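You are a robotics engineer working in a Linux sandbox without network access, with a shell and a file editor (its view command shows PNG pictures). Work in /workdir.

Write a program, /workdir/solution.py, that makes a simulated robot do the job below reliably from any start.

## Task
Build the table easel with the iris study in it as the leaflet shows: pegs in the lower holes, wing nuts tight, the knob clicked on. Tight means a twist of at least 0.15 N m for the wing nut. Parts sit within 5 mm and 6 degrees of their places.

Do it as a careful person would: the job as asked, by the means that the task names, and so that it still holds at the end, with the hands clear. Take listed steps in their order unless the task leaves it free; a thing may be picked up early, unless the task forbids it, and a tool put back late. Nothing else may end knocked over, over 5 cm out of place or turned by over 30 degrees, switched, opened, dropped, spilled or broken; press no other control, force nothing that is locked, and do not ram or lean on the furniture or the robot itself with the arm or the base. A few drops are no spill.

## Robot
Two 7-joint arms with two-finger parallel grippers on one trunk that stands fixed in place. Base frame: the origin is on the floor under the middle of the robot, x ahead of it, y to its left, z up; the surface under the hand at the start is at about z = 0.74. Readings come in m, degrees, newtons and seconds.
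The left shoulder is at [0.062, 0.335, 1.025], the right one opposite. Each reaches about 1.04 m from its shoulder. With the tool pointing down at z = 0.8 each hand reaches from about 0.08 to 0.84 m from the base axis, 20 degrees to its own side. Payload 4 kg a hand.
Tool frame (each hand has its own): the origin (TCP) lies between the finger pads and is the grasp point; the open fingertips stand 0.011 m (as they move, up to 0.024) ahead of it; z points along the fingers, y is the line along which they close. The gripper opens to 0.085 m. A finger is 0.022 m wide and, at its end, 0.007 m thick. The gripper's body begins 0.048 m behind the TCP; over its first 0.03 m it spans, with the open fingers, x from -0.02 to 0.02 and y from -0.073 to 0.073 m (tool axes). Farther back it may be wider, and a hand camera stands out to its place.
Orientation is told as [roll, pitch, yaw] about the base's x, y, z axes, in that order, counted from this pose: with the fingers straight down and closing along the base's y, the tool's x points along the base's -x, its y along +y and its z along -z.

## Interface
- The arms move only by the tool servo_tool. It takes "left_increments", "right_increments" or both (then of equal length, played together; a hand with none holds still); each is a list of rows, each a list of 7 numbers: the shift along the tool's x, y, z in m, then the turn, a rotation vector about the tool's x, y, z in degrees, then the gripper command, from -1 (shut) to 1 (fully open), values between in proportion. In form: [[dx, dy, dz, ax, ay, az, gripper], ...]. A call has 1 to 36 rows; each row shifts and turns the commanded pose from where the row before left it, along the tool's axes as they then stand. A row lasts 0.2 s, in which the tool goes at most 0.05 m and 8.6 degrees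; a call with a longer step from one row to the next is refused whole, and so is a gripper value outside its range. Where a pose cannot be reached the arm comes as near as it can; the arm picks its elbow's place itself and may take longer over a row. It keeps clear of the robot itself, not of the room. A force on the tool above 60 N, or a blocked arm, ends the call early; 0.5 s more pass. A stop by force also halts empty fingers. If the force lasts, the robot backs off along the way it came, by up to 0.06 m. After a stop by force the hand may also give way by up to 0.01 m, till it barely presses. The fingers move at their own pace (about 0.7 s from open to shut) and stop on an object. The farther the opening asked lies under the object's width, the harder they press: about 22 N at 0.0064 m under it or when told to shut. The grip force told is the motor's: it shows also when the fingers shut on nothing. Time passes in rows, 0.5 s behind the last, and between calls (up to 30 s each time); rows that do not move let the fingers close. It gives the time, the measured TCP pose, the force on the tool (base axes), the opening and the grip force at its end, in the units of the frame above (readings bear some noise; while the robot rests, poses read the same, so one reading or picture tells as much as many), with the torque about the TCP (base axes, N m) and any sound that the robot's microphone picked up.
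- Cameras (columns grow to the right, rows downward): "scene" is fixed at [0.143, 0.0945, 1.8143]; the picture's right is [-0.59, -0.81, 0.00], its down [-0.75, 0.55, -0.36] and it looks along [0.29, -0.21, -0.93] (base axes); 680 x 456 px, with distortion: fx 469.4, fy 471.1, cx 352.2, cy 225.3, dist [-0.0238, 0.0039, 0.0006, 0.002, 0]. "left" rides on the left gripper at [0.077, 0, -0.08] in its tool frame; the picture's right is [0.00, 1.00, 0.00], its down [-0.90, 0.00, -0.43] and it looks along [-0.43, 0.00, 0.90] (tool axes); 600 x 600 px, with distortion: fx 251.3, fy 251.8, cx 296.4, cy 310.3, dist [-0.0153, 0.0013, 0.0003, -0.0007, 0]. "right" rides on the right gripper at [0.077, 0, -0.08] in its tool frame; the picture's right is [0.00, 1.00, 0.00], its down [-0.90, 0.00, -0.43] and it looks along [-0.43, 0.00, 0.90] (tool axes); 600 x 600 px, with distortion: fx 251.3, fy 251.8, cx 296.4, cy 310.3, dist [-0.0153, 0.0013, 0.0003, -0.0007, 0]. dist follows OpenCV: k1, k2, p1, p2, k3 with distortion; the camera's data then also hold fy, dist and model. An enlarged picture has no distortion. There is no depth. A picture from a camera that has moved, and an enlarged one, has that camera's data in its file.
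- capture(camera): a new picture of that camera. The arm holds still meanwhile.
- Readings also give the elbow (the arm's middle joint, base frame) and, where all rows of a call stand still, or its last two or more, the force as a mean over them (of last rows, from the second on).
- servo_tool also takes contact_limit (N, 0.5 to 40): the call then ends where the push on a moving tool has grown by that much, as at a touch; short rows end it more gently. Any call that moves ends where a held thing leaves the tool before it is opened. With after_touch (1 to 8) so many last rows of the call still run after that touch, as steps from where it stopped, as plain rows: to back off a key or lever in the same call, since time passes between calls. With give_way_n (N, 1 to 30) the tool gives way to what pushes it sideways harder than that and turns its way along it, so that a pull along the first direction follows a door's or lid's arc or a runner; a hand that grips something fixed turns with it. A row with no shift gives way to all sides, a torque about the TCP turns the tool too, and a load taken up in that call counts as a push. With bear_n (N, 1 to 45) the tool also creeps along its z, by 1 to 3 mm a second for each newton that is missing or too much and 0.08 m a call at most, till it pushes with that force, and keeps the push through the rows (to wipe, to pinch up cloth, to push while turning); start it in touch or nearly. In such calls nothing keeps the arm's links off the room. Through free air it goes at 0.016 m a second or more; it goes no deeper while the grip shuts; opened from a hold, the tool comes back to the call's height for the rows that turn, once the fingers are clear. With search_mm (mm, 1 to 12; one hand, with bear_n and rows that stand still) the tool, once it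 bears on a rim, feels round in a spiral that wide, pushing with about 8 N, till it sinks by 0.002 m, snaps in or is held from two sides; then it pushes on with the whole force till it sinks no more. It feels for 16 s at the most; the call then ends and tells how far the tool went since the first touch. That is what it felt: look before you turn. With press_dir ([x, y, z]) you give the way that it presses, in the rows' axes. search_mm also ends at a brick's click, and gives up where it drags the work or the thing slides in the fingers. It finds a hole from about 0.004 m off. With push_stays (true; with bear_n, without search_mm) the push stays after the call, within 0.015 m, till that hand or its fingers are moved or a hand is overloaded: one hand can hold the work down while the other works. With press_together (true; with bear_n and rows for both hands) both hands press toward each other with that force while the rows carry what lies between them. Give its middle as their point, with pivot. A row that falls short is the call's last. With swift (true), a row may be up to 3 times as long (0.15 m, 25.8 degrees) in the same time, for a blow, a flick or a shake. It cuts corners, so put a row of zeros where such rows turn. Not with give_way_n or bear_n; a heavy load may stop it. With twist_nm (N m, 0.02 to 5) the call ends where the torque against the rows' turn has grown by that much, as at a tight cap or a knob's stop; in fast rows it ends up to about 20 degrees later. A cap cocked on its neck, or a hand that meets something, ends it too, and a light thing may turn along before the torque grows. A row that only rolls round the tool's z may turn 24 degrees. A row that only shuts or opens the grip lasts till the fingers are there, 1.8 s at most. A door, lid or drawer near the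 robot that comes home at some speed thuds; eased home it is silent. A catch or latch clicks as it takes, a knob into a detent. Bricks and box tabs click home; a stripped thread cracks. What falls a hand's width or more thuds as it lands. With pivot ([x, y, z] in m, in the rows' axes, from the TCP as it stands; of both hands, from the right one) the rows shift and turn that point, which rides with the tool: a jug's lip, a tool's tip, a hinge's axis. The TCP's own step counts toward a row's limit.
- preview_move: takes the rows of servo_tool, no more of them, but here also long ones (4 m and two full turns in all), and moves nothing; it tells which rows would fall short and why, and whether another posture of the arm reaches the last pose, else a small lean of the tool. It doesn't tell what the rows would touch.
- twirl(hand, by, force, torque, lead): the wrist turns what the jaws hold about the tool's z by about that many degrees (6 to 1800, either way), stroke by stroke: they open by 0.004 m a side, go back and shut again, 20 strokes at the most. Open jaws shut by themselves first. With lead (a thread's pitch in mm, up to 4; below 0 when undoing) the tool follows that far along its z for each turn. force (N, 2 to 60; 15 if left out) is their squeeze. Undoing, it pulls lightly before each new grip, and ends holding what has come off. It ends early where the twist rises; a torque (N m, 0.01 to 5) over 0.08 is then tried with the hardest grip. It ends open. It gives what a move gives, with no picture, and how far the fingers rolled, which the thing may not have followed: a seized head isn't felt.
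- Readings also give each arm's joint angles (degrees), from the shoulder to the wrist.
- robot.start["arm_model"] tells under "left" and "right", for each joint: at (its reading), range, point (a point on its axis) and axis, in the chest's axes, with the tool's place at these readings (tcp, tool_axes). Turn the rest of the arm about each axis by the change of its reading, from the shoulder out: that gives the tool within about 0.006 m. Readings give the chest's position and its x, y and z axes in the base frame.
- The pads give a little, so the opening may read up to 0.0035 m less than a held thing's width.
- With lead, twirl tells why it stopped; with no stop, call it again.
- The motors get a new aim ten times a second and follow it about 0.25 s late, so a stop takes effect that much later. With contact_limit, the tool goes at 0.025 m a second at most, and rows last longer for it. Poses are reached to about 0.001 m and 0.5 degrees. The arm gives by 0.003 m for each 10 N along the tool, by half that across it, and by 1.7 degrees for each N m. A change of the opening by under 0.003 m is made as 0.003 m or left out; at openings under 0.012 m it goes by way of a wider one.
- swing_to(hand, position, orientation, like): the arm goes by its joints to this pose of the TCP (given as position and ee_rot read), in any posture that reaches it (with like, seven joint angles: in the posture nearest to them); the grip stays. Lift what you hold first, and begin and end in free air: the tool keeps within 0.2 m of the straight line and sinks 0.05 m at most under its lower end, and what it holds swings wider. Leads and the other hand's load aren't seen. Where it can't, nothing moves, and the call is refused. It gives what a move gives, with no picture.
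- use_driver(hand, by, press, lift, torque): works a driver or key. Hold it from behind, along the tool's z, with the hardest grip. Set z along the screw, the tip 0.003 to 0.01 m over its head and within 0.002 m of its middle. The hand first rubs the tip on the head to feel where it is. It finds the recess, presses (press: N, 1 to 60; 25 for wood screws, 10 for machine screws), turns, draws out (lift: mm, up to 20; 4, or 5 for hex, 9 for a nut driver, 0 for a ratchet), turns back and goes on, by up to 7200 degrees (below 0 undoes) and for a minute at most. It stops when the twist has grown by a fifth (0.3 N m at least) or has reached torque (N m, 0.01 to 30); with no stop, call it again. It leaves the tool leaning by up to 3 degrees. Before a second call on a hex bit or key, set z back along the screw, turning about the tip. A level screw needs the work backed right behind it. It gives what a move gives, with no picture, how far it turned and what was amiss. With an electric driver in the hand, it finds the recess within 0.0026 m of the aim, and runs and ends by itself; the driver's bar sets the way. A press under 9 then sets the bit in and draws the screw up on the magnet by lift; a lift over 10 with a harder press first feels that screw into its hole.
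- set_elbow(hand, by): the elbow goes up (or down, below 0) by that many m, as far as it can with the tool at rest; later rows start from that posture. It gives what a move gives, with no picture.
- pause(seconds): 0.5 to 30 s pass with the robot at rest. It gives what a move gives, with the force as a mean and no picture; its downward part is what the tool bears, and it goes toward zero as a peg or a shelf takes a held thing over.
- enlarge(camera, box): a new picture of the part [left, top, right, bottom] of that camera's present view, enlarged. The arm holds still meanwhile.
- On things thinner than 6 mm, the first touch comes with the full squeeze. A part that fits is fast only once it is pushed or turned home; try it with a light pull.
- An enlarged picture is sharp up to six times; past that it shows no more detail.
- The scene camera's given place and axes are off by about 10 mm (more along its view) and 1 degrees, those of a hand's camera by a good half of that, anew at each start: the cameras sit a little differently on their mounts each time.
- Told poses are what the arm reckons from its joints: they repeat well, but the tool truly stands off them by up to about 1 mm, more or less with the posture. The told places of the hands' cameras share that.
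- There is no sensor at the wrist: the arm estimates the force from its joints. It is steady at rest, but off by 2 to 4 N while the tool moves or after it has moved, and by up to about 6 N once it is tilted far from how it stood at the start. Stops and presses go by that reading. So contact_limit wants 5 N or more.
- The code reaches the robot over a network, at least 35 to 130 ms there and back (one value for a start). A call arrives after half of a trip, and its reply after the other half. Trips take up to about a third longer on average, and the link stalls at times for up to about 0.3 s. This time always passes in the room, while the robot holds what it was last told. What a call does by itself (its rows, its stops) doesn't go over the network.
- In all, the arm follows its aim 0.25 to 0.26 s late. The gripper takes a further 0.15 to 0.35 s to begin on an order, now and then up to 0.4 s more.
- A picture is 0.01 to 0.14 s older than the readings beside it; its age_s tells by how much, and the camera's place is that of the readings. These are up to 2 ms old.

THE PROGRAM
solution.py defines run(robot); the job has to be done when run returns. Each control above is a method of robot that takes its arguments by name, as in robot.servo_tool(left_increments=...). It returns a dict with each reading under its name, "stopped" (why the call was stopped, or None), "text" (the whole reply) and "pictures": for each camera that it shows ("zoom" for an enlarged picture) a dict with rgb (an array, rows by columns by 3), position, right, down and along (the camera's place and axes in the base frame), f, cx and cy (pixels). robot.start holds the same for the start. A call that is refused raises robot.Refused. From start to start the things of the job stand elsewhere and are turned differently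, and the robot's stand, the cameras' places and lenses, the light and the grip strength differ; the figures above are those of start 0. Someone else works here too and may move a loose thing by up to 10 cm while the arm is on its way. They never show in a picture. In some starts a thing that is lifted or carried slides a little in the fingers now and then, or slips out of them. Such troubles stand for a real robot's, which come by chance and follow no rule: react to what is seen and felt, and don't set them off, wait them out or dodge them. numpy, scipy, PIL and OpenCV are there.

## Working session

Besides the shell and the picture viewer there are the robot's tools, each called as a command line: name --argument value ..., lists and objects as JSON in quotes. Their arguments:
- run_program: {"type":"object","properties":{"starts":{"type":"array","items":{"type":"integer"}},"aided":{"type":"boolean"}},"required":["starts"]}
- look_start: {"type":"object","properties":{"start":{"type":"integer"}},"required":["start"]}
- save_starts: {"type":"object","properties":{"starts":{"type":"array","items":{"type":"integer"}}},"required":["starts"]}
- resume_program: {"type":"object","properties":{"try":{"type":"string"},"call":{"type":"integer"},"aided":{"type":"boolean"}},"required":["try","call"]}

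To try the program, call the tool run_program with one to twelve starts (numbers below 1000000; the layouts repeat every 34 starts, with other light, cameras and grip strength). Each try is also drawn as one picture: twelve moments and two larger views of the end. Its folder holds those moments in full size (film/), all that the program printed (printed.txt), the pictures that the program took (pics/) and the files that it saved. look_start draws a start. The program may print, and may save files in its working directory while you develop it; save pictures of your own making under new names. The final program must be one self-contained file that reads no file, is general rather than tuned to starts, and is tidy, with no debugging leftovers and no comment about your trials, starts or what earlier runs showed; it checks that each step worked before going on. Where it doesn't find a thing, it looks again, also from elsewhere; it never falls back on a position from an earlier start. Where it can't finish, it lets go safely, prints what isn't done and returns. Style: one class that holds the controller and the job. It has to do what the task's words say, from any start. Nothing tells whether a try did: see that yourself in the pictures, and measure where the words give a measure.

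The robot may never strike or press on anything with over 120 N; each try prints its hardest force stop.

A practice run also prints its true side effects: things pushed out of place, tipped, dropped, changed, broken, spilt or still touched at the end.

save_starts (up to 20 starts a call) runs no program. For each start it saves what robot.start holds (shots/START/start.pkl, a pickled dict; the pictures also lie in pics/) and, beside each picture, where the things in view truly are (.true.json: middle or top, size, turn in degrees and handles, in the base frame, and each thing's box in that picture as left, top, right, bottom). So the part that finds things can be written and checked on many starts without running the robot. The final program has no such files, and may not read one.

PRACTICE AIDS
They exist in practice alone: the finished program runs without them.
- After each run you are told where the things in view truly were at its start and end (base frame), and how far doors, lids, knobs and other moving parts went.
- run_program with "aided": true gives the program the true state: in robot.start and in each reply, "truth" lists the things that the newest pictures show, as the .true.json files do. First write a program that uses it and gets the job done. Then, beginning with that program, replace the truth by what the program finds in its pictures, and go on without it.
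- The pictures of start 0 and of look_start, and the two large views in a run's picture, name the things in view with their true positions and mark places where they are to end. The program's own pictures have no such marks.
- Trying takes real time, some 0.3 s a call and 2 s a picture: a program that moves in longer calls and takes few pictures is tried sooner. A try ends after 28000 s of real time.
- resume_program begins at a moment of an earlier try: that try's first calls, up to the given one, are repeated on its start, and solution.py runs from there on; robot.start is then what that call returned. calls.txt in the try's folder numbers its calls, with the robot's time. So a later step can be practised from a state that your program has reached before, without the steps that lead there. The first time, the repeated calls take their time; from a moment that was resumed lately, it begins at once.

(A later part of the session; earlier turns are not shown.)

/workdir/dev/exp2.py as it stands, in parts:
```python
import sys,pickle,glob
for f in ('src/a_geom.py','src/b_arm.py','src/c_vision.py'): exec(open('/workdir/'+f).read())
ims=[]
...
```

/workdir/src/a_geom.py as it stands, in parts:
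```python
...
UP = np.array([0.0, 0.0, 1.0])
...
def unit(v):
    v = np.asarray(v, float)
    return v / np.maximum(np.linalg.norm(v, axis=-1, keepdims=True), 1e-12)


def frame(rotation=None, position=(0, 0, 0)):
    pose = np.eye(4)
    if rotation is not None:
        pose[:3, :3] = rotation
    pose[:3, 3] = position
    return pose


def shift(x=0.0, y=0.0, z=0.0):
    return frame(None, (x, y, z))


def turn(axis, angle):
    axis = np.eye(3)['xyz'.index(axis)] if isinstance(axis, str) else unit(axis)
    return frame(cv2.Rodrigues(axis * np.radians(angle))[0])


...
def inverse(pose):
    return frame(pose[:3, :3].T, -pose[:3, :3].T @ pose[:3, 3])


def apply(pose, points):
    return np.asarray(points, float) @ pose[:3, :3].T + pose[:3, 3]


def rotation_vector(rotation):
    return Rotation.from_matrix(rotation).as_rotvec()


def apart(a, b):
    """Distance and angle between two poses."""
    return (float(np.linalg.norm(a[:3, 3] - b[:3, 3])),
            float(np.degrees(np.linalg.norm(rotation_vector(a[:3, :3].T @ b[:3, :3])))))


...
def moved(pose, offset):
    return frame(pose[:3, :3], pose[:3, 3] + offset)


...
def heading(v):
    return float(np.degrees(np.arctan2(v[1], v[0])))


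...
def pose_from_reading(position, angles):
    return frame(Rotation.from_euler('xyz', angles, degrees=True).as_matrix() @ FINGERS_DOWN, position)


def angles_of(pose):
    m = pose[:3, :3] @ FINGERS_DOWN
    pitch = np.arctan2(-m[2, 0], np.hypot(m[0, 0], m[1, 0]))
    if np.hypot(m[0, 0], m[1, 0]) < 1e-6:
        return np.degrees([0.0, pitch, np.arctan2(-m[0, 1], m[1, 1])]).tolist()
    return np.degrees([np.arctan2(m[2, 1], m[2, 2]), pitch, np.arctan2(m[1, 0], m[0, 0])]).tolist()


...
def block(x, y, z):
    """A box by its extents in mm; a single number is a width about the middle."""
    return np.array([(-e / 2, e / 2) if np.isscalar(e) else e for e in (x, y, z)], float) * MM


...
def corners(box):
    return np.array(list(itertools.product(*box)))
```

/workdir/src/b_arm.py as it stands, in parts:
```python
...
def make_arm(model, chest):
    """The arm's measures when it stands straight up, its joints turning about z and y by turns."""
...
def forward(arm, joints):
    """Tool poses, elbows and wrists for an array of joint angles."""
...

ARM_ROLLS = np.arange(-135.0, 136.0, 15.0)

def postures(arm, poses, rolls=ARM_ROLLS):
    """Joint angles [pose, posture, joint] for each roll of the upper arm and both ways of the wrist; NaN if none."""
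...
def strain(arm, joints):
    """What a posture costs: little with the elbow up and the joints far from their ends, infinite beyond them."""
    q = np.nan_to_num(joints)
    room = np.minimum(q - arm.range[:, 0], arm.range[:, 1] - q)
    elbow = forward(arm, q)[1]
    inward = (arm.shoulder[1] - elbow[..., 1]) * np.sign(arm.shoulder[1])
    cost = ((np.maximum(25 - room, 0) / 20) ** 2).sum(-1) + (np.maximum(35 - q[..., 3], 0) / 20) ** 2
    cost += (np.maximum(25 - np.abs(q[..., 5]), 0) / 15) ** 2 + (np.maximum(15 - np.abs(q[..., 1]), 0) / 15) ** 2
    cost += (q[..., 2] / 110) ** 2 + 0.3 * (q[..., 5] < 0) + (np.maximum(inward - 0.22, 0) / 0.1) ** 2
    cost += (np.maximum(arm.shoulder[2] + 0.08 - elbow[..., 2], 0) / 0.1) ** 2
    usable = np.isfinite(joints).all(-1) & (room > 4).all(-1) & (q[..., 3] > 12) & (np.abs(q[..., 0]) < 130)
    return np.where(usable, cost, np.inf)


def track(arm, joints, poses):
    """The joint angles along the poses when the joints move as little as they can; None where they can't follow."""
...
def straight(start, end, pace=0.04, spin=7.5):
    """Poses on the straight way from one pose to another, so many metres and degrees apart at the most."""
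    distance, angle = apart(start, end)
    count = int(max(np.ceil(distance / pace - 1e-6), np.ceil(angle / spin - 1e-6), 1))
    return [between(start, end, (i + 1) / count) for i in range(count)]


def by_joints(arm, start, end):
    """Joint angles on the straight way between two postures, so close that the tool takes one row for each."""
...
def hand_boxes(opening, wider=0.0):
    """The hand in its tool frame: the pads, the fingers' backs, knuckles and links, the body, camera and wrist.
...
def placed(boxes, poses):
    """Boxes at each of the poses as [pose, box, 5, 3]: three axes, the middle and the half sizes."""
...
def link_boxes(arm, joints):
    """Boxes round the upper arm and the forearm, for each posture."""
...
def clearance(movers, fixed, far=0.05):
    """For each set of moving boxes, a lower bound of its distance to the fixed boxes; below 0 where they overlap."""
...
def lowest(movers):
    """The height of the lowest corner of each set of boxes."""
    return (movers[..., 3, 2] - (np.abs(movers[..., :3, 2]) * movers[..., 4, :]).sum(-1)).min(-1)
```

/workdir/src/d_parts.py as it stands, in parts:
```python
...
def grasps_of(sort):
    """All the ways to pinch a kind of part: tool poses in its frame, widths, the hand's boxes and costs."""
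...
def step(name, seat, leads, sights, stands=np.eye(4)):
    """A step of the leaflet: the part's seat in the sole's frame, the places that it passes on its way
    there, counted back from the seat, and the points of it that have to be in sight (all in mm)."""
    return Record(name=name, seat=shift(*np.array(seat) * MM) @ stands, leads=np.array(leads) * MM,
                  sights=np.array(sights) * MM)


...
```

```bash
cd /workdir && python3 - <<'EOF'
s=open('src/b_arm.py').read()
s=s.replace('''    elbow = forward(arm, q)[1]
    inward = (arm.shoulder[1] - elbow[..., 1]) * np.sign(arm.shoulder[1])
''','''    swing, lift = (np.radians(q[..., i] * arm.signs[i]) for i in (0, 1))
    inward = -arm.lengths[0] * np.sin(lift) * np.sin(swing) * np.sign(arm.shoulder[1])
''')
s=s.replace("    cost += (np.maximum(arm.shoulder[2] + 0.08 - elbow[..., 2], 0) / 0.1) ** 2\n","    cost += (np.maximum(0.08 - arm.lengths[0] * np.cos(lift), 0) / 0.1) ** 2\n")
s=s.replace("ARM_ROLLS = np.arange(-135.0, 136.0, 15.0)","ARM_ROLLS = np.arange(-120.0, 121.0, 20.0)")
open('src/b_arm.py','w').write(s)
EOF
cat > src/m_class.py <<'EOF'


# ---------------------------------------------------------------- the job

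class Trouble(Exception):
    """A step went amiss and has to be thought out anew."""


WIDE_OPEN = 0.085
LIFT = 0.07
CHEST = block((-150, 155), 920, (780, 905))


class EaselBuilder:
    """Drives the robot and builds the easel."""

    def __init__(self, robot):
        self.robot, self.reply = robot, robot.start
        chest = np.array(robot.start['chest position'])
        self.hands = [Record(name=name, arm=make_arm(robot.start['arm_model'][name], chest), opening=WIDE_OPEN,
                             load=None, hold=None, mount=np.eye(4)) for name in ('left', 'right')]
        for hand in self.hands:
            hand.aim = self.tool(hand)
        self.height = 0.74
        self.fixtures = {'chest': placed(CHEST[None], np.eye(4))[0]}
        self.table = None
        self.site = None
        self.parts = []
        self.random = np.random.default_rng(1)
EOF
cat > src/n_move.py <<'EOF'

    # ------------------------------------------------------------ moving the arms

    def call(self, control, **arguments):
        reply = getattr(self.robot, control)(**arguments)
        if 'left_position' in reply:
            self.reply = reply
        return reply

    def reading(self, hand, name):
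        return np.array(self.reply[f'{hand.name}_{name}'], float)

    def tool(self, hand):
        return pose_from_reading(self.reading(hand, 'position'), self.reading(hand, 'ee_rot'))

    def joints(self, hand):
        return self.reading(hand, 'joint angles')

    def other(self, hand):
        return self.hands[hand is self.hands[0]]

    def follow(self, hand, poses, **options):
        """Leads the tool through the poses, a row for each; tells why it stopped early, if it did."""
        rows, last = [], hand.aim
        for pose in poses:
            for between_pose in straight(last, pose, 0.049, 8.5):
                change = inverse(last) @ between_pose
                rows.append([*change[:3, 3].tolist(), *np.degrees(rotation_vector(change[:3, :3])).tolist(),
                             2 * hand.opening / WIDE_OPEN - 1])
                last = between_pose
        for first in range(0, len(rows), 36):
            reply = self.call('servo_tool', **{f'{hand.name}_increments': rows[first:first + 36]}, **options)
            if reply['stopped']:
                hand.aim = self.tool(hand)
                return reply['stopped']
        distance, angle = apart(last, self.tool(hand))
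        hand.aim = last if distance < 0.004 and angle < 2 and 'bear_n' not in options else self.tool(hand)
        return None

    def go(self, hand, pose, pace=0.04, **options):
        return self.follow(hand, straight(hand.aim, pose, pace), **options)

    def set_jaws(self, hand, opening):
        hand.opening = float(np.clip(opening, 0, WIDE_OPEN))
        self.follow(hand, [hand.aim])

    def swing(self, hand, pose, joints):
        try:
            self.call('swing_to', hand=hand.name, position=pose[:3, 3].tolist(), orientation=angles_of(pose),
                      like=joints.tolist())
        except self.robot.Refused as refusal:
            raise Trouble(f'the {hand.name} arm cannot swing there: {refusal}')
        hand.aim = self.tool(hand)

    def arm_boxes(self, hand, joints=None):
        joints = self.joints(hand) if joints is None else joints
        return np.concatenate([placed(hand_boxes(hand.opening), forward(hand.arm, joints)[0])[0],
                               link_boxes(hand.arm, joints)[0]])

    def is_free(self, hand, stations, fixed):
        """Whether the arm and its load keep clear on the way from posture to posture."""
        path = np.concatenate([np.linspace(a, b, 2 * len(by_joints(hand.arm, a, b)) + 1)
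                               for a, b in zip(stations, stations[1:])])
        tools = forward(hand.arm, path)[0]
        links = link_boxes(hand.arm, path)
        movers = placed(hand_boxes(hand.opening if hand.load is None else hand.width), tools)
        gap = clearance(links[:, 1:], fixed, 0.03)
        if hand.load is not None:
            load = placed(hand.load.sort.form.hull, tools @ hand.hold)
            gap = np.minimum(gap, [clearance(a[None], b, 0.03)[0] for a, b in zip(load, links)])
            movers = np.concatenate([movers, load], 1)
        gap = np.min([gap, clearance(movers, fixed, 0.03), lowest(movers) - self.height], 0)
        gone = np.cumsum(np.append(0, np.abs(np.diff(movers[:, :, 3], axis=0)).max((1, 2))))
        needed = np.minimum(0.02, np.minimum(gap[0] + 0.1 * gone, gap[-1] + 0.1 * (gone[-1] - gone)) - 0.002)
        return bool((gap >= needed).all())

    def raised(self, hand, joints, by):
        """A posture near this one with the tool higher, and drawn in where the arm is too short."""
        start = forward(hand.arm, joints)[0]
        end = moved(start, by * UP)
        wrist = end[:3, 3] - end[:3, 2] * hand.arm.lengths[2] - hand.arm.shoulder
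        spare = np.sqrt(max(0.71 ** 2 - wrist[2] ** 2, 0)) - np.hypot(*wrist[:2])
        path = track(hand.arm, joints, straight(start, moved(end, min(spare, 0) * unit(wrist * (1, 1, 0)))))
        return joints if path is None else path[-1]

    def detours(self, hand, start, end):
        """Postures to go by, the shortest ways first."""
        yield []
        rises = (0, 0.06, 0.13, 0.21, 0.3)
        before, after = ([self.raised(hand, joints, by) if by else joints for by in rises] for joints in (start, end))
        for i, k in sorted(itertools.product(range(5), repeat=2), key=sum)[1:]:
            yield [before[i]] * (i > 0) + [after[k]] * (k > 0)
        for _ in range(120):
            a, b = before[self.random.integers(5)], after[self.random.integers(5)]
            middle = a + (b - a) * self.random.uniform(0, 1, 7) + self.random.normal(0, 20, 7)
            middle[1] -= self.random.uniform(0, 25)
            yield [a, np.clip(middle, hand.arm.range[:, 0] + 12, hand.arm.range[:, 1] - 12), b]

    def travel(self, hand, pose, joints):
        """Takes the tool through free air to a pose, in about this posture."""
        fixed = np.concatenate([self.obstacles(hand.load), self.arm_boxes(self.other(hand))])
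        start = self.joints(hand)
        for vias in self.detours(hand, start, joints):
            if self.is_free(hand, [start, *vias, joints], fixed):
                break
        else:
            raise Trouble(f'the {hand.name} arm finds no free way')
        queue, now = [], start
        for number, (a, b) in enumerate(zip([start, *vias], [*vias, joints])):
            tools = list(forward(hand.arm, by_joints(hand.arm, a, b))[0])
            tools[-1] = pose if number == len(vias) else tools[-1]
            path = track(hand.arm, now, tools)
            if path is not None and np.abs(path[-1] - b).max() < 35:
                queue, now = queue + tools + tools[-1:], path[-1]
            else:
                self.run_through(hand, queue)
                self.swing(hand, tools[-1], b)
                queue, now = [], self.joints(hand)
        self.run_through(hand, queue)
        if apart(self.tool(hand), pose)[0] > 0.004 or np.abs(self.joints(hand) - joints).max() > 50:
            self.swing(hand, pose, joints)

    def run_through(self, hand, poses):
        stopped = self.follow(hand, poses) if poses else None
        if stopped:
            raise Trouble(f'the {hand.name} arm was stopped: {stopped}')
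EOF
cat > src/o_plan.py <<'EOF'

    # ------------------------------------------------------------ choosing grasps

    def obstacles(self, without=None):
        return np.concatenate([*self.fixtures.values()] + [placed(part.sort.form.hull, part.pose)[0] for part in self.parts
                                                           if part is not without and part.pose is not None])

    def options(self, hand, sort, poses, index, fixed, leads=()):
        """Which of the grasps the hand can have on a part at the pose beside each, and at what cost.

        Without leads, the part goes straight up from the table and so does the empty hand. With them,
        it passes these offsets, and the empty hand may also draw back along the fingers.
        """
        grasps, arm = grasps_of(sort), hand.arm
        tools = poses @ grasps.tool[index]
        on_table, leads = not len(leads), np.array(leads if len(leads) else [LIFT * UP])
        wrists = tools[:, :3, 3] - tools[:, :3, 2] * arm.lengths[2] - arm.shoulder
        far = np.maximum(np.linalg.norm(wrists, axis=1), np.linalg.norm(wrists + leads[-1], axis=1))
        which = np.nonzero((tools[:, 2, 2] < 0.3) & (far < 0.729))[0]
        boxes = placed(grasps.boxes[index[which]], tools[which])
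        fine = (lowest(boxes[:, :4]) > self.height + 0.0016) & (lowest(boxes[:, 4:]) > self.height + 0.004)
        which, boxes = which[fine], boxes[fine]

        def gaps(boxes, offsets, against, far):
            moving = boxes.copy()
            moving[:, :, 3] += np.reshape(offsets, (-1, 1, 3))
            return clearance(moving, against, far)

        gap = np.full(len(which), 0.006)
        corners_of_way = np.vstack([np.zeros(3), leads])
        for a, b in zip(corners_of_way, leads):
            for offset in np.linspace(a, b, int(np.linalg.norm(b - a) / 0.022) + 2):
                gap = np.minimum(gap, gaps(boxes, offset, fixed, 0.006))
                which, boxes, gap = which[gap > 0.0008], boxes[gap > 0.0008], gap[gap > 0.0008]
        own = placed(grasps.boxes[index[which]], grasps.tool[index[which]])
        exits = np.full((len(which), 3), np.nan)
        for way in ([UP * np.ones((len(which), 1))] if on_table else [UP * np.ones((len(which), 1)), -tools[which, :3, 2]]):
            free = np.ones(len(which), bool)
            for length in np.array([0.2, 0.5, 1.0]) * LIFT:
                in_part = np.einsum('nji,nj->ni', poses[which, :3, :3], way * length)
                free &= gaps(own, in_part, placed(sort.form.hull, np.eye(4))[0], 0.001) > -0.0003
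                if not on_table:
                    free &= gaps(boxes, way * length, fixed, 0.002) > 0.0008
            exits[free] = way[free] * LIFT
        fine = np.isfinite(exits[:, 0])
        which, gap, exits = which[fine], gap[fine], exits[fine]
        joints = postures(arm, tools[which])
        cost, ends = strain(arm, joints), []
        for offset in [leads[-1]] + [exits] * (not on_table):
            there = tools[which]
            there[:, :3, 3] += offset
            ends.append(postures(arm, there))
            cost = np.where(np.abs(ends[-1] - joints).max(2) < 70, np.maximum(cost, strain(arm, ends[-1])), np.inf)
        best = np.argsort(cost, 1)[:, :8]
        cost = np.take_along_axis(cost, best, 1)
        cost += ((1 - gap / 0.006) ** 2 * 1.5 + 0.5 * (1 + tools[which, 2, 2]))[:, None]
        fine = np.isfinite(cost[:, 0])
        return Record(hand=hand, which=which[fine], index=index[which][fine], pose=poses[which][fine], exit=exits[fine],
                      cost=cost[fine], joints=np.take_along_axis(ends[0], best[..., None], 1)[fine])

    def all_options(self, hand, sort, poses, index, fixed, leads=()):
        """The options for each of the grasps at each of the poses."""
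        poses = np.reshape(poses, (-1, 4, 4))
        return self.options(hand, sort, np.repeat(poses, len(index), 0), np.tile(index, len(poses)), fixed, leads)

    def cheapest(self, sort, picks, places, fixed, extra=None):
        """The best move that takes a part by one of the picks and sets it down by one of the places."""
        hand, grasps = picks.hand, grasps_of(sort)
        row = np.full(len(grasps.cost), -1)
        row[picks.index] = np.arange(len(picks.index))
        k = np.nonzero(row[places.index] >= 0)[0]
        base = grasps.cost[places.index[k]] + (0 if extra is None else extra[k])
        order = np.argsort(base + places.cost[k, 0] + picks.cost[row[places.index[k]], 0])[:400]
        k, base = k[order], base[order]
        i = row[places.index[k]]
        a, b = np.nan_to_num(picks.joints[i][:, :, None]), np.nan_to_num(places.joints[k][:, None])
        cost = base[:, None, None] + picks.cost[i][:, :, None] + places.cost[k][:, None]
        cost = cost + np.abs(a - b).max(3) / 150 + 2 * (a[..., 5] * b[..., 5] < 0)
        cost += np.abs(a - self.joints(hand)).max(3) / 400
        for flat in np.argsort(cost, None)[:60]:
            n, p, q = np.unravel_index(flat, cost.shape)
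            links = link_boxes(hand.arm, [a[n, p, 0], b[n, 0, q]])[:, 1:]
            if np.isfinite(cost[n, p, q]) and clearance(links, fixed).min() > 0.03 and lowest(links).min() > self.height + 0.03:
                return Record(hand=hand, tool=grasps.tool[picks.index[i[n]]], width=grasps.width[picks.index[i[n]]],
                              pick=a[n, p, 0], place=b[n, 0, q], goal=places.pose[k[n]], exit=places.exit[k[n]],
                              cost=cost[n, p, q], step=None)
        return None

    @staticmethod
    def varied(sort, options, count):
        """The indices of some good grasps among the options, all held from different sides."""
        grasps = grasps_of(sort)
        order = options.index[np.argsort(grasps.cost[options.index] + options.cost[:, 0])]
        keys = np.round(np.hstack([grasps.tool[order, :3, 2] * 9, grasps.tool[order, :3, 1] * 9,
                                   grasps.tool[order, :3, 3] / 0.05]))
        return order[np.sort(np.unique(keys, axis=0, return_index=True)[1])][:count]

    def seatings(self, hand, part, step, fixed, index=None):
        """The options for setting a part in its seat in the easel."""
        sort, grasps = part.sort, grasps_of(part.sort)
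        index = np.arange(len(grasps.cost)) if index is None else index
        if step.name == 'nut':
            index = index[grasps.tool[index, 2, 2] < -0.999]
        for point in step.sights:
            tools = grasps.tool[index]
            seen = apply(inverse(CAMERA), np.einsum('nji,nj->ni', tools[:, :3, :3], point - tools[:, :3, 3]))
            index = index[(seen[:, 1] < 0.58 * seen[:, 2]) & (seen[:, 1] > -seen[:, 2])]
        return self.all_options(hand, sort, self.site @ step.seat @ sort.alike, index, fixed, step.leads @ self.site[:3, :3].T)

    def spots(self, part, rest, fixed, near):
        """For one free spot on the table after another, the poses that the part may be laid in there."""
        xy = np.stack(np.meshgrid(np.arange(0.24, 0.86, 0.02), np.arange(-0.6, 0.5, 0.02)), -1).reshape(-1, 2)
        points = np.column_stack([xy, np.full(len(xy), self.height + 0.004)])
        if self.site is not None:
            fixed = np.concatenate([fixed, placed(EASEL_ROOM, self.site)[0]])
        dots = placed(np.zeros((1, 3, 2)), np.array([shift(*p) for p in points]))
        room = np.minimum(clearance(dots, fixed, 0.07), self.within(points) + 0.01)
        cost = np.linalg.norm(xy - near, axis=1) / 0.1 - room / 0.025 + np.where(room > 0.025, 0, np.inf)
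        while np.isfinite(cost.min()):
            spot = xy[cost.argmin()]
            cost[np.linalg.norm(xy - spot, axis=1) < 0.03] = np.inf
            poses = np.array([shift(*spot, self.height) @ turn('z', yaw) @ rest for yaw in range(0, 360, 20)])
            gap = clearance(placed(part.sort.form.hull, poses), fixed, 0.03)
            edge = np.array([self.within(apply(pose, corners(part.sort.form.bounds))).min() for pose in poses])
            fine = (gap > 0.016) & (edge > 0.015)
            if fine.any():
                yield poses[fine], (0.03 - gap[fine]) / 0.02

    def within(self, points):
        """How far points lie inside the table's edges."""
        local = apply(inverse(self.table.pose), points)
        return np.min([local[..., 0], self.table.depth - local[..., 0], -local[..., 1]], 0)

    def next_move(self, part, step):
        """The move that seats a part or, if there is none, lays it down so that there will be one."""
        sort, fixed = part.sort, self.obstacles(part)
        every = np.arange(len(grasps_of(sort).cost))
        picks = [self.all_options(hand, sort, part.pose, every, fixed) for hand in self.hands]
        moves = [self.cheapest(sort, pick, self.seatings(pick.hand, part, step, fixed, self.varied(sort, pick, 400)
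                                                         if len(sort.alike) > 2 else pick.index), fixed) for pick in picks]
        direct = min(filter(None, moves), key=lambda move: move.cost, default=None)
        if direct:
            direct.step = step
            if direct.cost < 6:
                return direct
        staged = self.staging(part, step, picks, fixed)
        return direct if direct and (not staged or staged.cost + staged.then > direct.cost + 2) else staged

    def staging(self, part, step, picks, fixed, later=None):
        """The best move to a spot on the table from which the part can be seated, among the later obstacles."""
        sort, grasps = part.sort, grasps_of(part.sort)
        later = fixed if later is None else later
        every = np.arange(len(grasps.cost))
        seatings = [self.seatings(hand, part, step, later, every[::1 + (len(sort.alike) > 2) * 4]) for hand in self.hands]
        finals = []
        for seating in seatings:
            costs = np.full(len(every), np.inf)
            np.minimum.at(costs, seating.index, grasps.cost[seating.index] + seating.cost[:, 0])
            finals.append((seating.hand, self.varied(sort, seating, 60), costs))
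        firsts = [(pick, self.varied(sort, pick, 24)) for pick in picks if len(pick.index)]
        up, wanted = part.pose[2, :3], step.seat[2, :3]
        rests = sorted(sort.rests[:2] if step.name == 'nut' else sort.rests, key=lambda rest: -rest[2, :3] @ wanted)
        best, found = None, 0
        for rest in rests[:1] if step.name == 'nut' else [r for r in rests if r[2, :3] @ up > -0.5][:2]:
            for poses, crowding in itertools.islice(self.spots(part, rest, later, HANDY), 40):
                then = np.full(len(poses), np.inf)
                for hand, index, costs in finals:
                    if len(index):
                        again = self.all_options(hand, sort, poses, index, later)
                        np.minimum.at(then, again.which // len(index), costs[again.index] + again.cost[:, 0])
                fine = np.isfinite(then)
                for pick, index in firsts if fine.any() else ():
                    places = self.all_options(pick.hand, sort, poses[fine], index, fixed)
                    extra = (then + crowding)[fine][places.which // len(index)]
                    move = self.cheapest(sort, pick, places, fixed, extra)
                    if move:
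                        found += 1
                        move.then = 0
                        best = move if best is None or move.cost < best.cost else best
                if best and best.cost < 4 + 0.5 * found:
                    return best
        return best
EOF
python3 - <<'EOF'
s=open('/workdir/src/m_class.py').read()
s=s.replace("CHEST =","""HANDY = np.array([0.47, 0.0])
CAMERA = frame(Rotation.from_matrix([[0, -0.902, -0.431], [1, 0, 0], [0, -0.431, 0.902]]).as_matrix(), (0.077, 0, -0.08))
EASEL_ROOM = np.array([block(214, 54, (0, 28)), block(180, (-88, 78), (0, 52))])
CHEST =""")
open('/workdir/src/m_class.py','w').write(s)
EOF
cat > dev/load.py <<'EOF'
import sys,pickle,time,glob,json
sys.path.insert(0,'/workdir/dev')
_src=''.join(open(f).read() for f in sorted(glob.glob('/workdir/src/[a-z]_*.py')))
open('/tmp/all.py','w').write(_src)
exec(compile(_src,'/tmp/all.py','exec'))
exec(open('/workdir/dev/aid.py').read())
np.set_printoptions(precision=4,suppress=True,linewidth=160)
EOF
cat > dev/aid.py <<'EOF'

# ---- dev aids
import json,pickle,time,os
TRUE_NAMES={'weighted easel sole':'sole','easel foot':'foot','easel upright':'upright','ledge peg':'peg','picture ledge':'ledge','top rail':'rail','easel mast':'mast','iris study':'study','picture clamp':'clamp','brush trough':'trough','wing nut':'nut','mast knob':'knob'}
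def true_things(s):
    t={}
    for c in ('scene','left','right'):
        for k in json.load(open(f'/workdir/shots/{s}/pics/000_{c}.true.json'))['things']:
            t[(k['name'],tuple(k['centre']))]=k
    return list(t.values())
def true_pose(k):
    n=TRUE_NAMES[k['name']]; R=turn('z',k['yaw'])
    if k['tilt']>45: R=R@(turn('y',-90) if n=='mast' else turn('x',-90 if n=='upright' else 90))
    T=R.copy(); T[:3,3]=np.array(k['centre'])-R[:3,:3]@KINDS[n].form.middle
    T[2,3]+=.74+.006*(n=='study')-apply(T,corners(KINDS[n].form.bounds))[:,2].min()
    return n,T
def true_parts(s):
    return [Record(name=n,sort=KINDS[n],pose=T,step=None) for n,T in map(true_pose,true_things(s))]
class FakeRobot:
    class Refused(Exception): pass
    def __init__(s,n): s.start=pickle.load(open(f'/workdir/shots/{n}/start.pkl','rb'))
def tdesc(T):
    return f"({T[0,3]:.3f},{T[1,3]:.3f},{T[2,3]:.3f}) tilt {np.degrees(np.arccos(np.clip(-T[2,2],-1,1))):.0f} dir {heading(T[:3,2]):.0f} camup {T[2,0]:.1f}"
EOF
cat > /tmp/t.py <<'EOF'
exec(open('/workdir/dev/load.py').read())
b=EaselBuilder(FakeRobot(0)); b.parts=true_parts(0)
b.table=Record(pose=shift(.235,.235,.74),depth=.7)
b.fixtures['leaflet']=placed(block((720,900),(-540,-70),(740,1040))[None],np.eye(4))[0]
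b.fixtures['wall']=placed(block((935,1200),3000,(0,2000))[None],np.eye(4))[0]
st=[p for p in b.parts if p.name=='study'][0]
b.fixtures['stand']=placed(block(72,52,(-6,13))[None],st.pose)[0]
for p in b.parts: print(p.name,p.pose[:3,3].round(3),round(heading(p.pose[:3,0])))
sole=b.parts[0]
b.site=sole.pose if sole.pose[0,1]>0 else sole.pose@turn('z',180)
print(b.site)
for s in LEAFLET:
    p=min([p for p in b.parts if p.name==s.name and p.step is None],key=lambda p:np.linalg.norm((p.pose-b.site@s.seat)[:3,3]))
    for i in range(3):
        t=time.time(); m=b.next_move(p,s)
        if m is None: print(s.name,'NONE',round(time.time()-t,2)); break
        print(s.name,m.hand.name,'seat' if m.step else 'stage',round(m.cost,2),'w',m.width,(m.tool[:3,3]*1e3).round(),'|',tdesc(p.pose@m.tool),'|',tdesc(m.goal@m.tool),round(time.time()-t,2))
        p.pose=m.goal
        if m.step: break
    p.pose=b.site@s.seat; p.step=s
EOF
python3 /tmp/t.py
```

```text
sole [ 0.485 -0.125  0.74 ] -90
foot [0.409 0.035 0.74 ] 82
upright [0.414 0.099 0.749] -90
peg [ 0.287 -0.081  0.747] -109
foot [ 0.637 -0.232  0.74 ] -174
upright [ 0.377 -0.291  0.749] -108
peg [ 0.332 -0.154  0.747] -92
ledge [ 0.606 -0.521  0.74 ] -55
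rail [ 0.325 -0.37   0.74 ] 79
mast [0.359 0.131 0.752] -178
study [ 0.635 -0.021  0.746] -99
clamp [ 0.387 -0.081  0.74 ] -3
trough [0.468 0.185 0.74 ] 178
nut [ 0.557 -0.213  0.746] -150
nut [ 0.295 -0.156  0.746] -89
knob [ 0.42  -0.214  0.74 ] -109
[[ 0.     1.     0.     0.485]
 [-1.     0.     0.    -0.125]
 [ 0.     0.     1.     0.74 ]
 [ 0.     0.     0.     1.   ]]
foot right seat 1.06 w 0.07200000000000001 [ 6.  0. 38.] | (0.410,0.040,0.778) tilt 15 dir -98 camup -0.3 | (0.485,-0.061,0.778) tilt 15 dir 90 camup -0.3 0.56
foot right seat 0.71 w 0.03 [ 0. -5. 57.] | (0.636,-0.227,0.797) tilt 0 dir 96 camup 0.0 | (0.480,-0.195,0.797) tilt 0 dir -180 camup 0.0 0.15
upright left seat 2.13 w 0.018000000000000002 [  0. -20. 115.] | (0.529,0.099,0.769) tilt 30 dir -180 camup 0.5 | (0.465,-0.055,0.879) tilt 60 dir 0 camup -0.9 0.25
upright right stage 2.3 w 0.018000000000000002 [  0. -17.  91.] | (0.464,-0.319,0.766) tilt 0 dir -18 camup -0.0 | (0.471,0.058,0.766) tilt 0 dir 10 camup -0.0 0.43
upright left seat 2.44 w 0.018000000000000002 [  0. -18.  84.] | (0.464,0.057,0.767) tilt 45 dir -170 camup 0.7 | (0.467,-0.195,0.848) tilt 45 dir 0 camup -0.7 0.12
peg left stage 1.48 w 0.014 [ 0. 23. 10.] | (0.323,-0.154,0.770) tilt 0 dir -2 camup -0.0 | (0.473,0.056,0.770) tilt 0 dir 30 camup -0.0 0.32
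peg left stage 1.18 w 0.014 [ 0. 19. 10.] | (0.473,0.056,0.766) tilt 0 dir 30 camup -0.0 | (0.473,0.056,0.766) tilt 0 dir 30 camup -0.0 0.28
peg left stage 1.18 w 0.014 [ 0. 19. 10.] | (0.473,0.056,0.766) tilt 0 dir 30 camup -0.0 | (0.473,0.056,0.766) tilt 0 dir 30 camup -0.0 0.3
peg left stage 1.29 w 0.014 [ 0. 23. 10.] | (0.278,-0.078,0.770) tilt 0 dir -19 camup -0.0 | (0.472,0.059,0.770) tilt 0 dir 10 camup -0.0 0.28
peg left stage 1.12 w 0.014 [ 0. 19. 10.] | (0.472,0.059,0.766) tilt 0 dir 10 camup -0.0 | (0.472,0.059,0.766) tilt 0 dir 10 camup -0.0 0.3
peg left stage 1.12 w 0.014 [ 0. 19. 10.] | (0.472,0.059,0.766) tilt 0 dir 10 camup -0.0 | (0.472,0.059,0.766) tilt 0 dir 10 camup -0.0 0.31
trough left seat 0.96 w 0.034 [-9.  0. 25.] | (0.477,0.185,0.765) tilt 0 dir -2 camup 0.0 | (0.419,-0.134,0.785) tilt 0 dir -90 camup 0.0 0.4
ledge right seat 3.57 w 0.058 [-98. -11.  24.] | (0.541,-0.447,0.764) tilt 30 dir -55 camup -0.5 | (0.474,-0.027,0.853) tilt 30 dir -90 camup -0.5 0.31
rail right seat 2.29 w 0.0285 [ 3.  0. 26.] | (0.326,-0.367,0.766) tilt 0 dir -101 camup -0.0 | (0.485,-0.122,0.968) tilt 0 dir -90 camup -0.0 0.32
nut NONE 0.65
nut NONE 0.41
mast left seat 3.77 w 0.01 [ 17.   0. 235.] | (0.594,0.139,0.769) tilt 30 dir -178 camup -0.5 | (0.485,-0.108,0.987) tilt 60 dir -90 camup 0.9 0.38
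study NONE 0.34
clamp right seat 0.77 w 0.047 [ -5. -12.  23.] | (0.381,-0.092,0.763) tilt 0 dir 177 camup 0.0 | (0.473,-0.120,0.999) tilt 0 dir 90 camup 0.0 0.25
knob NONE 2.17
```

```bash
cd /workdir && python3 - <<'EOF'
s=open('src/o_plan.py').read()
s=s.replace("""self.seatings(pick.hand, part, step, fixed, self.varied(sort, pick, 400)
                                                         if len(sort.alike) > 2 else pick.index), fixed) for pick in picks]""","""self.seatings(pick.hand, part, step, fixed, pick.index), fixed)
                 for pick in picks]""")
s=s.replace("""        for point in step.sights:""","""        if step.name == 'knob':
            index = index[grasps.tool[index, 2, 2] < -0.85][:400]
        for point in step.sights:""")
s=s.replace("""every[::1 + (len(sort.alike) > 2) * 4])""","""every)""")
open('src/o_plan.py','w').write(s)
EOF
cat >> /tmp/t.py <<'EOF'
b.parts=true_parts(0)
for s in LEAFLET:
    p=min([p for p in b.parts if p.name==s.name and p.step is None],key=lambda p:np.linalg.norm((p.pose-b.site@s.seat)[:3,3]))
    fixed=b.obstacles(p); ev=np.arange(len(grasps_of(p.sort).cost))
    print(s.name,[len(b.all_options(h,p.sort,p.pose,ev,fixed).index) for h in b.hands],[len(b.seatings(h,p,s,fixed).index) for h in b.hands])
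    p.pose=b.site@s.seat; p.step=s
EOF
python3 /tmp/t.py | tail -36
```

```text
[[ 0.     1.     0.     0.485]
 [-1.     0.     0.    -0.125]
 [ 0.     0.     1.     0.74 ]
 [ 0.     0.     0.     1.   ]]
foot right seat 1.06 w 0.07200000000000001 [ 6.  0. 38.] | (0.410,0.040,0.778) tilt 15 dir -98 camup -0.3 | (0.485,-0.061,0.778) tilt 15 dir 90 camup -0.3 0.57
foot right seat 0.71 w 0.03 [ 0. -5. 57.] | (0.636,-0.227,0.797) tilt 0 dir 96 camup 0.0 | (0.480,-0.195,0.797) tilt 0 dir -180 camup 0.0 0.16
upright left seat 2.13 w 0.018000000000000002 [  0. -20. 115.] | (0.529,0.099,0.769) tilt 30 dir -180 camup 0.5 | (0.465,-0.055,0.879) tilt 60 dir 0 camup -0.9 0.26
upright right stage 2.3 w 0.018000000000000002 [  0. -17.  91.] | (0.464,-0.319,0.766) tilt 0 dir -18 camup -0.0 | (0.471,0.058,0.766) tilt 0 dir 10 camup -0.0 0.41
upright left seat 2.44 w 0.018000000000000002 [  0. -18.  84.] | (0.464,0.057,0.767) tilt 45 dir -170 camup 0.7 | (0.467,-0.195,0.848) tilt 45 dir 0 camup -0.7 0.11
peg left seat 2.25 w 0.014 [ 0. 21. 21.] | (0.311,-0.153,0.768) tilt 15 dir -2 camup -0.3 | (0.455,-0.044,0.841) tilt 33 dir -62 camup -0.2 0.09
peg left stage 1.29 w 0.014 [ 0. 23. 10.] | (0.278,-0.078,0.770) tilt 0 dir -19 camup -0.0 | (0.472,0.059,0.770) tilt 0 dir 10 camup -0.0 1.39
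peg right seat 1.4 w 0.014 [ 0. 21. 21.] | (0.461,0.057,0.768) tilt 15 dir 10 camup -0.3 | (0.455,-0.184,0.841) tilt 33 dir -62 camup -0.2 0.09
trough left seat 0.96 w 0.034 [-9.  0. 25.] | (0.477,0.185,0.765) tilt 0 dir -2 camup 0.0 | (0.419,-0.134,0.785) tilt 0 dir -90 camup 0.0 0.39
ledge right seat 3.57 w 0.058 [-98. -11.  24.] | (0.541,-0.447,0.764) tilt 30 dir -55 camup -0.5 | (0.474,-0.027,0.853) tilt 30 dir -90 camup -0.5 0.31
rail right seat 2.29 w 0.0285 [ 3.  0. 26.] | (0.326,-0.367,0.766) tilt 0 dir -101 camup -0.0 | (0.485,-0.122,0.968) tilt 0 dir -90 camup -0.0 0.32
nut NONE 0.65
nut NONE 0.4
mast left seat 3.77 w 0.01 [ 17.   0. 235.] | (0.594,0.139,0.769) tilt 30 dir -178 camup -0.5 | (0.485,-0.108,0.987) tilt 60 dir -90 camup 0.9 0.37
study NONE 0.32
clamp right seat 0.77 w 0.047 [ -5. -12.  23.] | (0.381,-0.092,0.763) tilt 0 dir 177 camup 0.0 | (0.473,-0.120,0.999) tilt 0 dir 90 camup 0.0 0.24
knob NONE 2.05
foot [778, 738] [361, 382]
foot [141, 467] [233, 368]
upright [341, 296] [648, 676]
upright [149, 274] [328, 574]
peg [82, 64] [372, 204]
peg [77, 77] [60, 540]
trough [289, 243] [181, 186]
ledge [21, 347] [48, 56]
rail [104, 243] [400, 572]
nut [0, 0] [24, 24]
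nut [69, 62] [0, 24]
mast [692, 588] [76, 128]
study [268, 268] [0, 0]
clamp [54, 54] [371, 454]
knob [0, 0] [400, 868]
```

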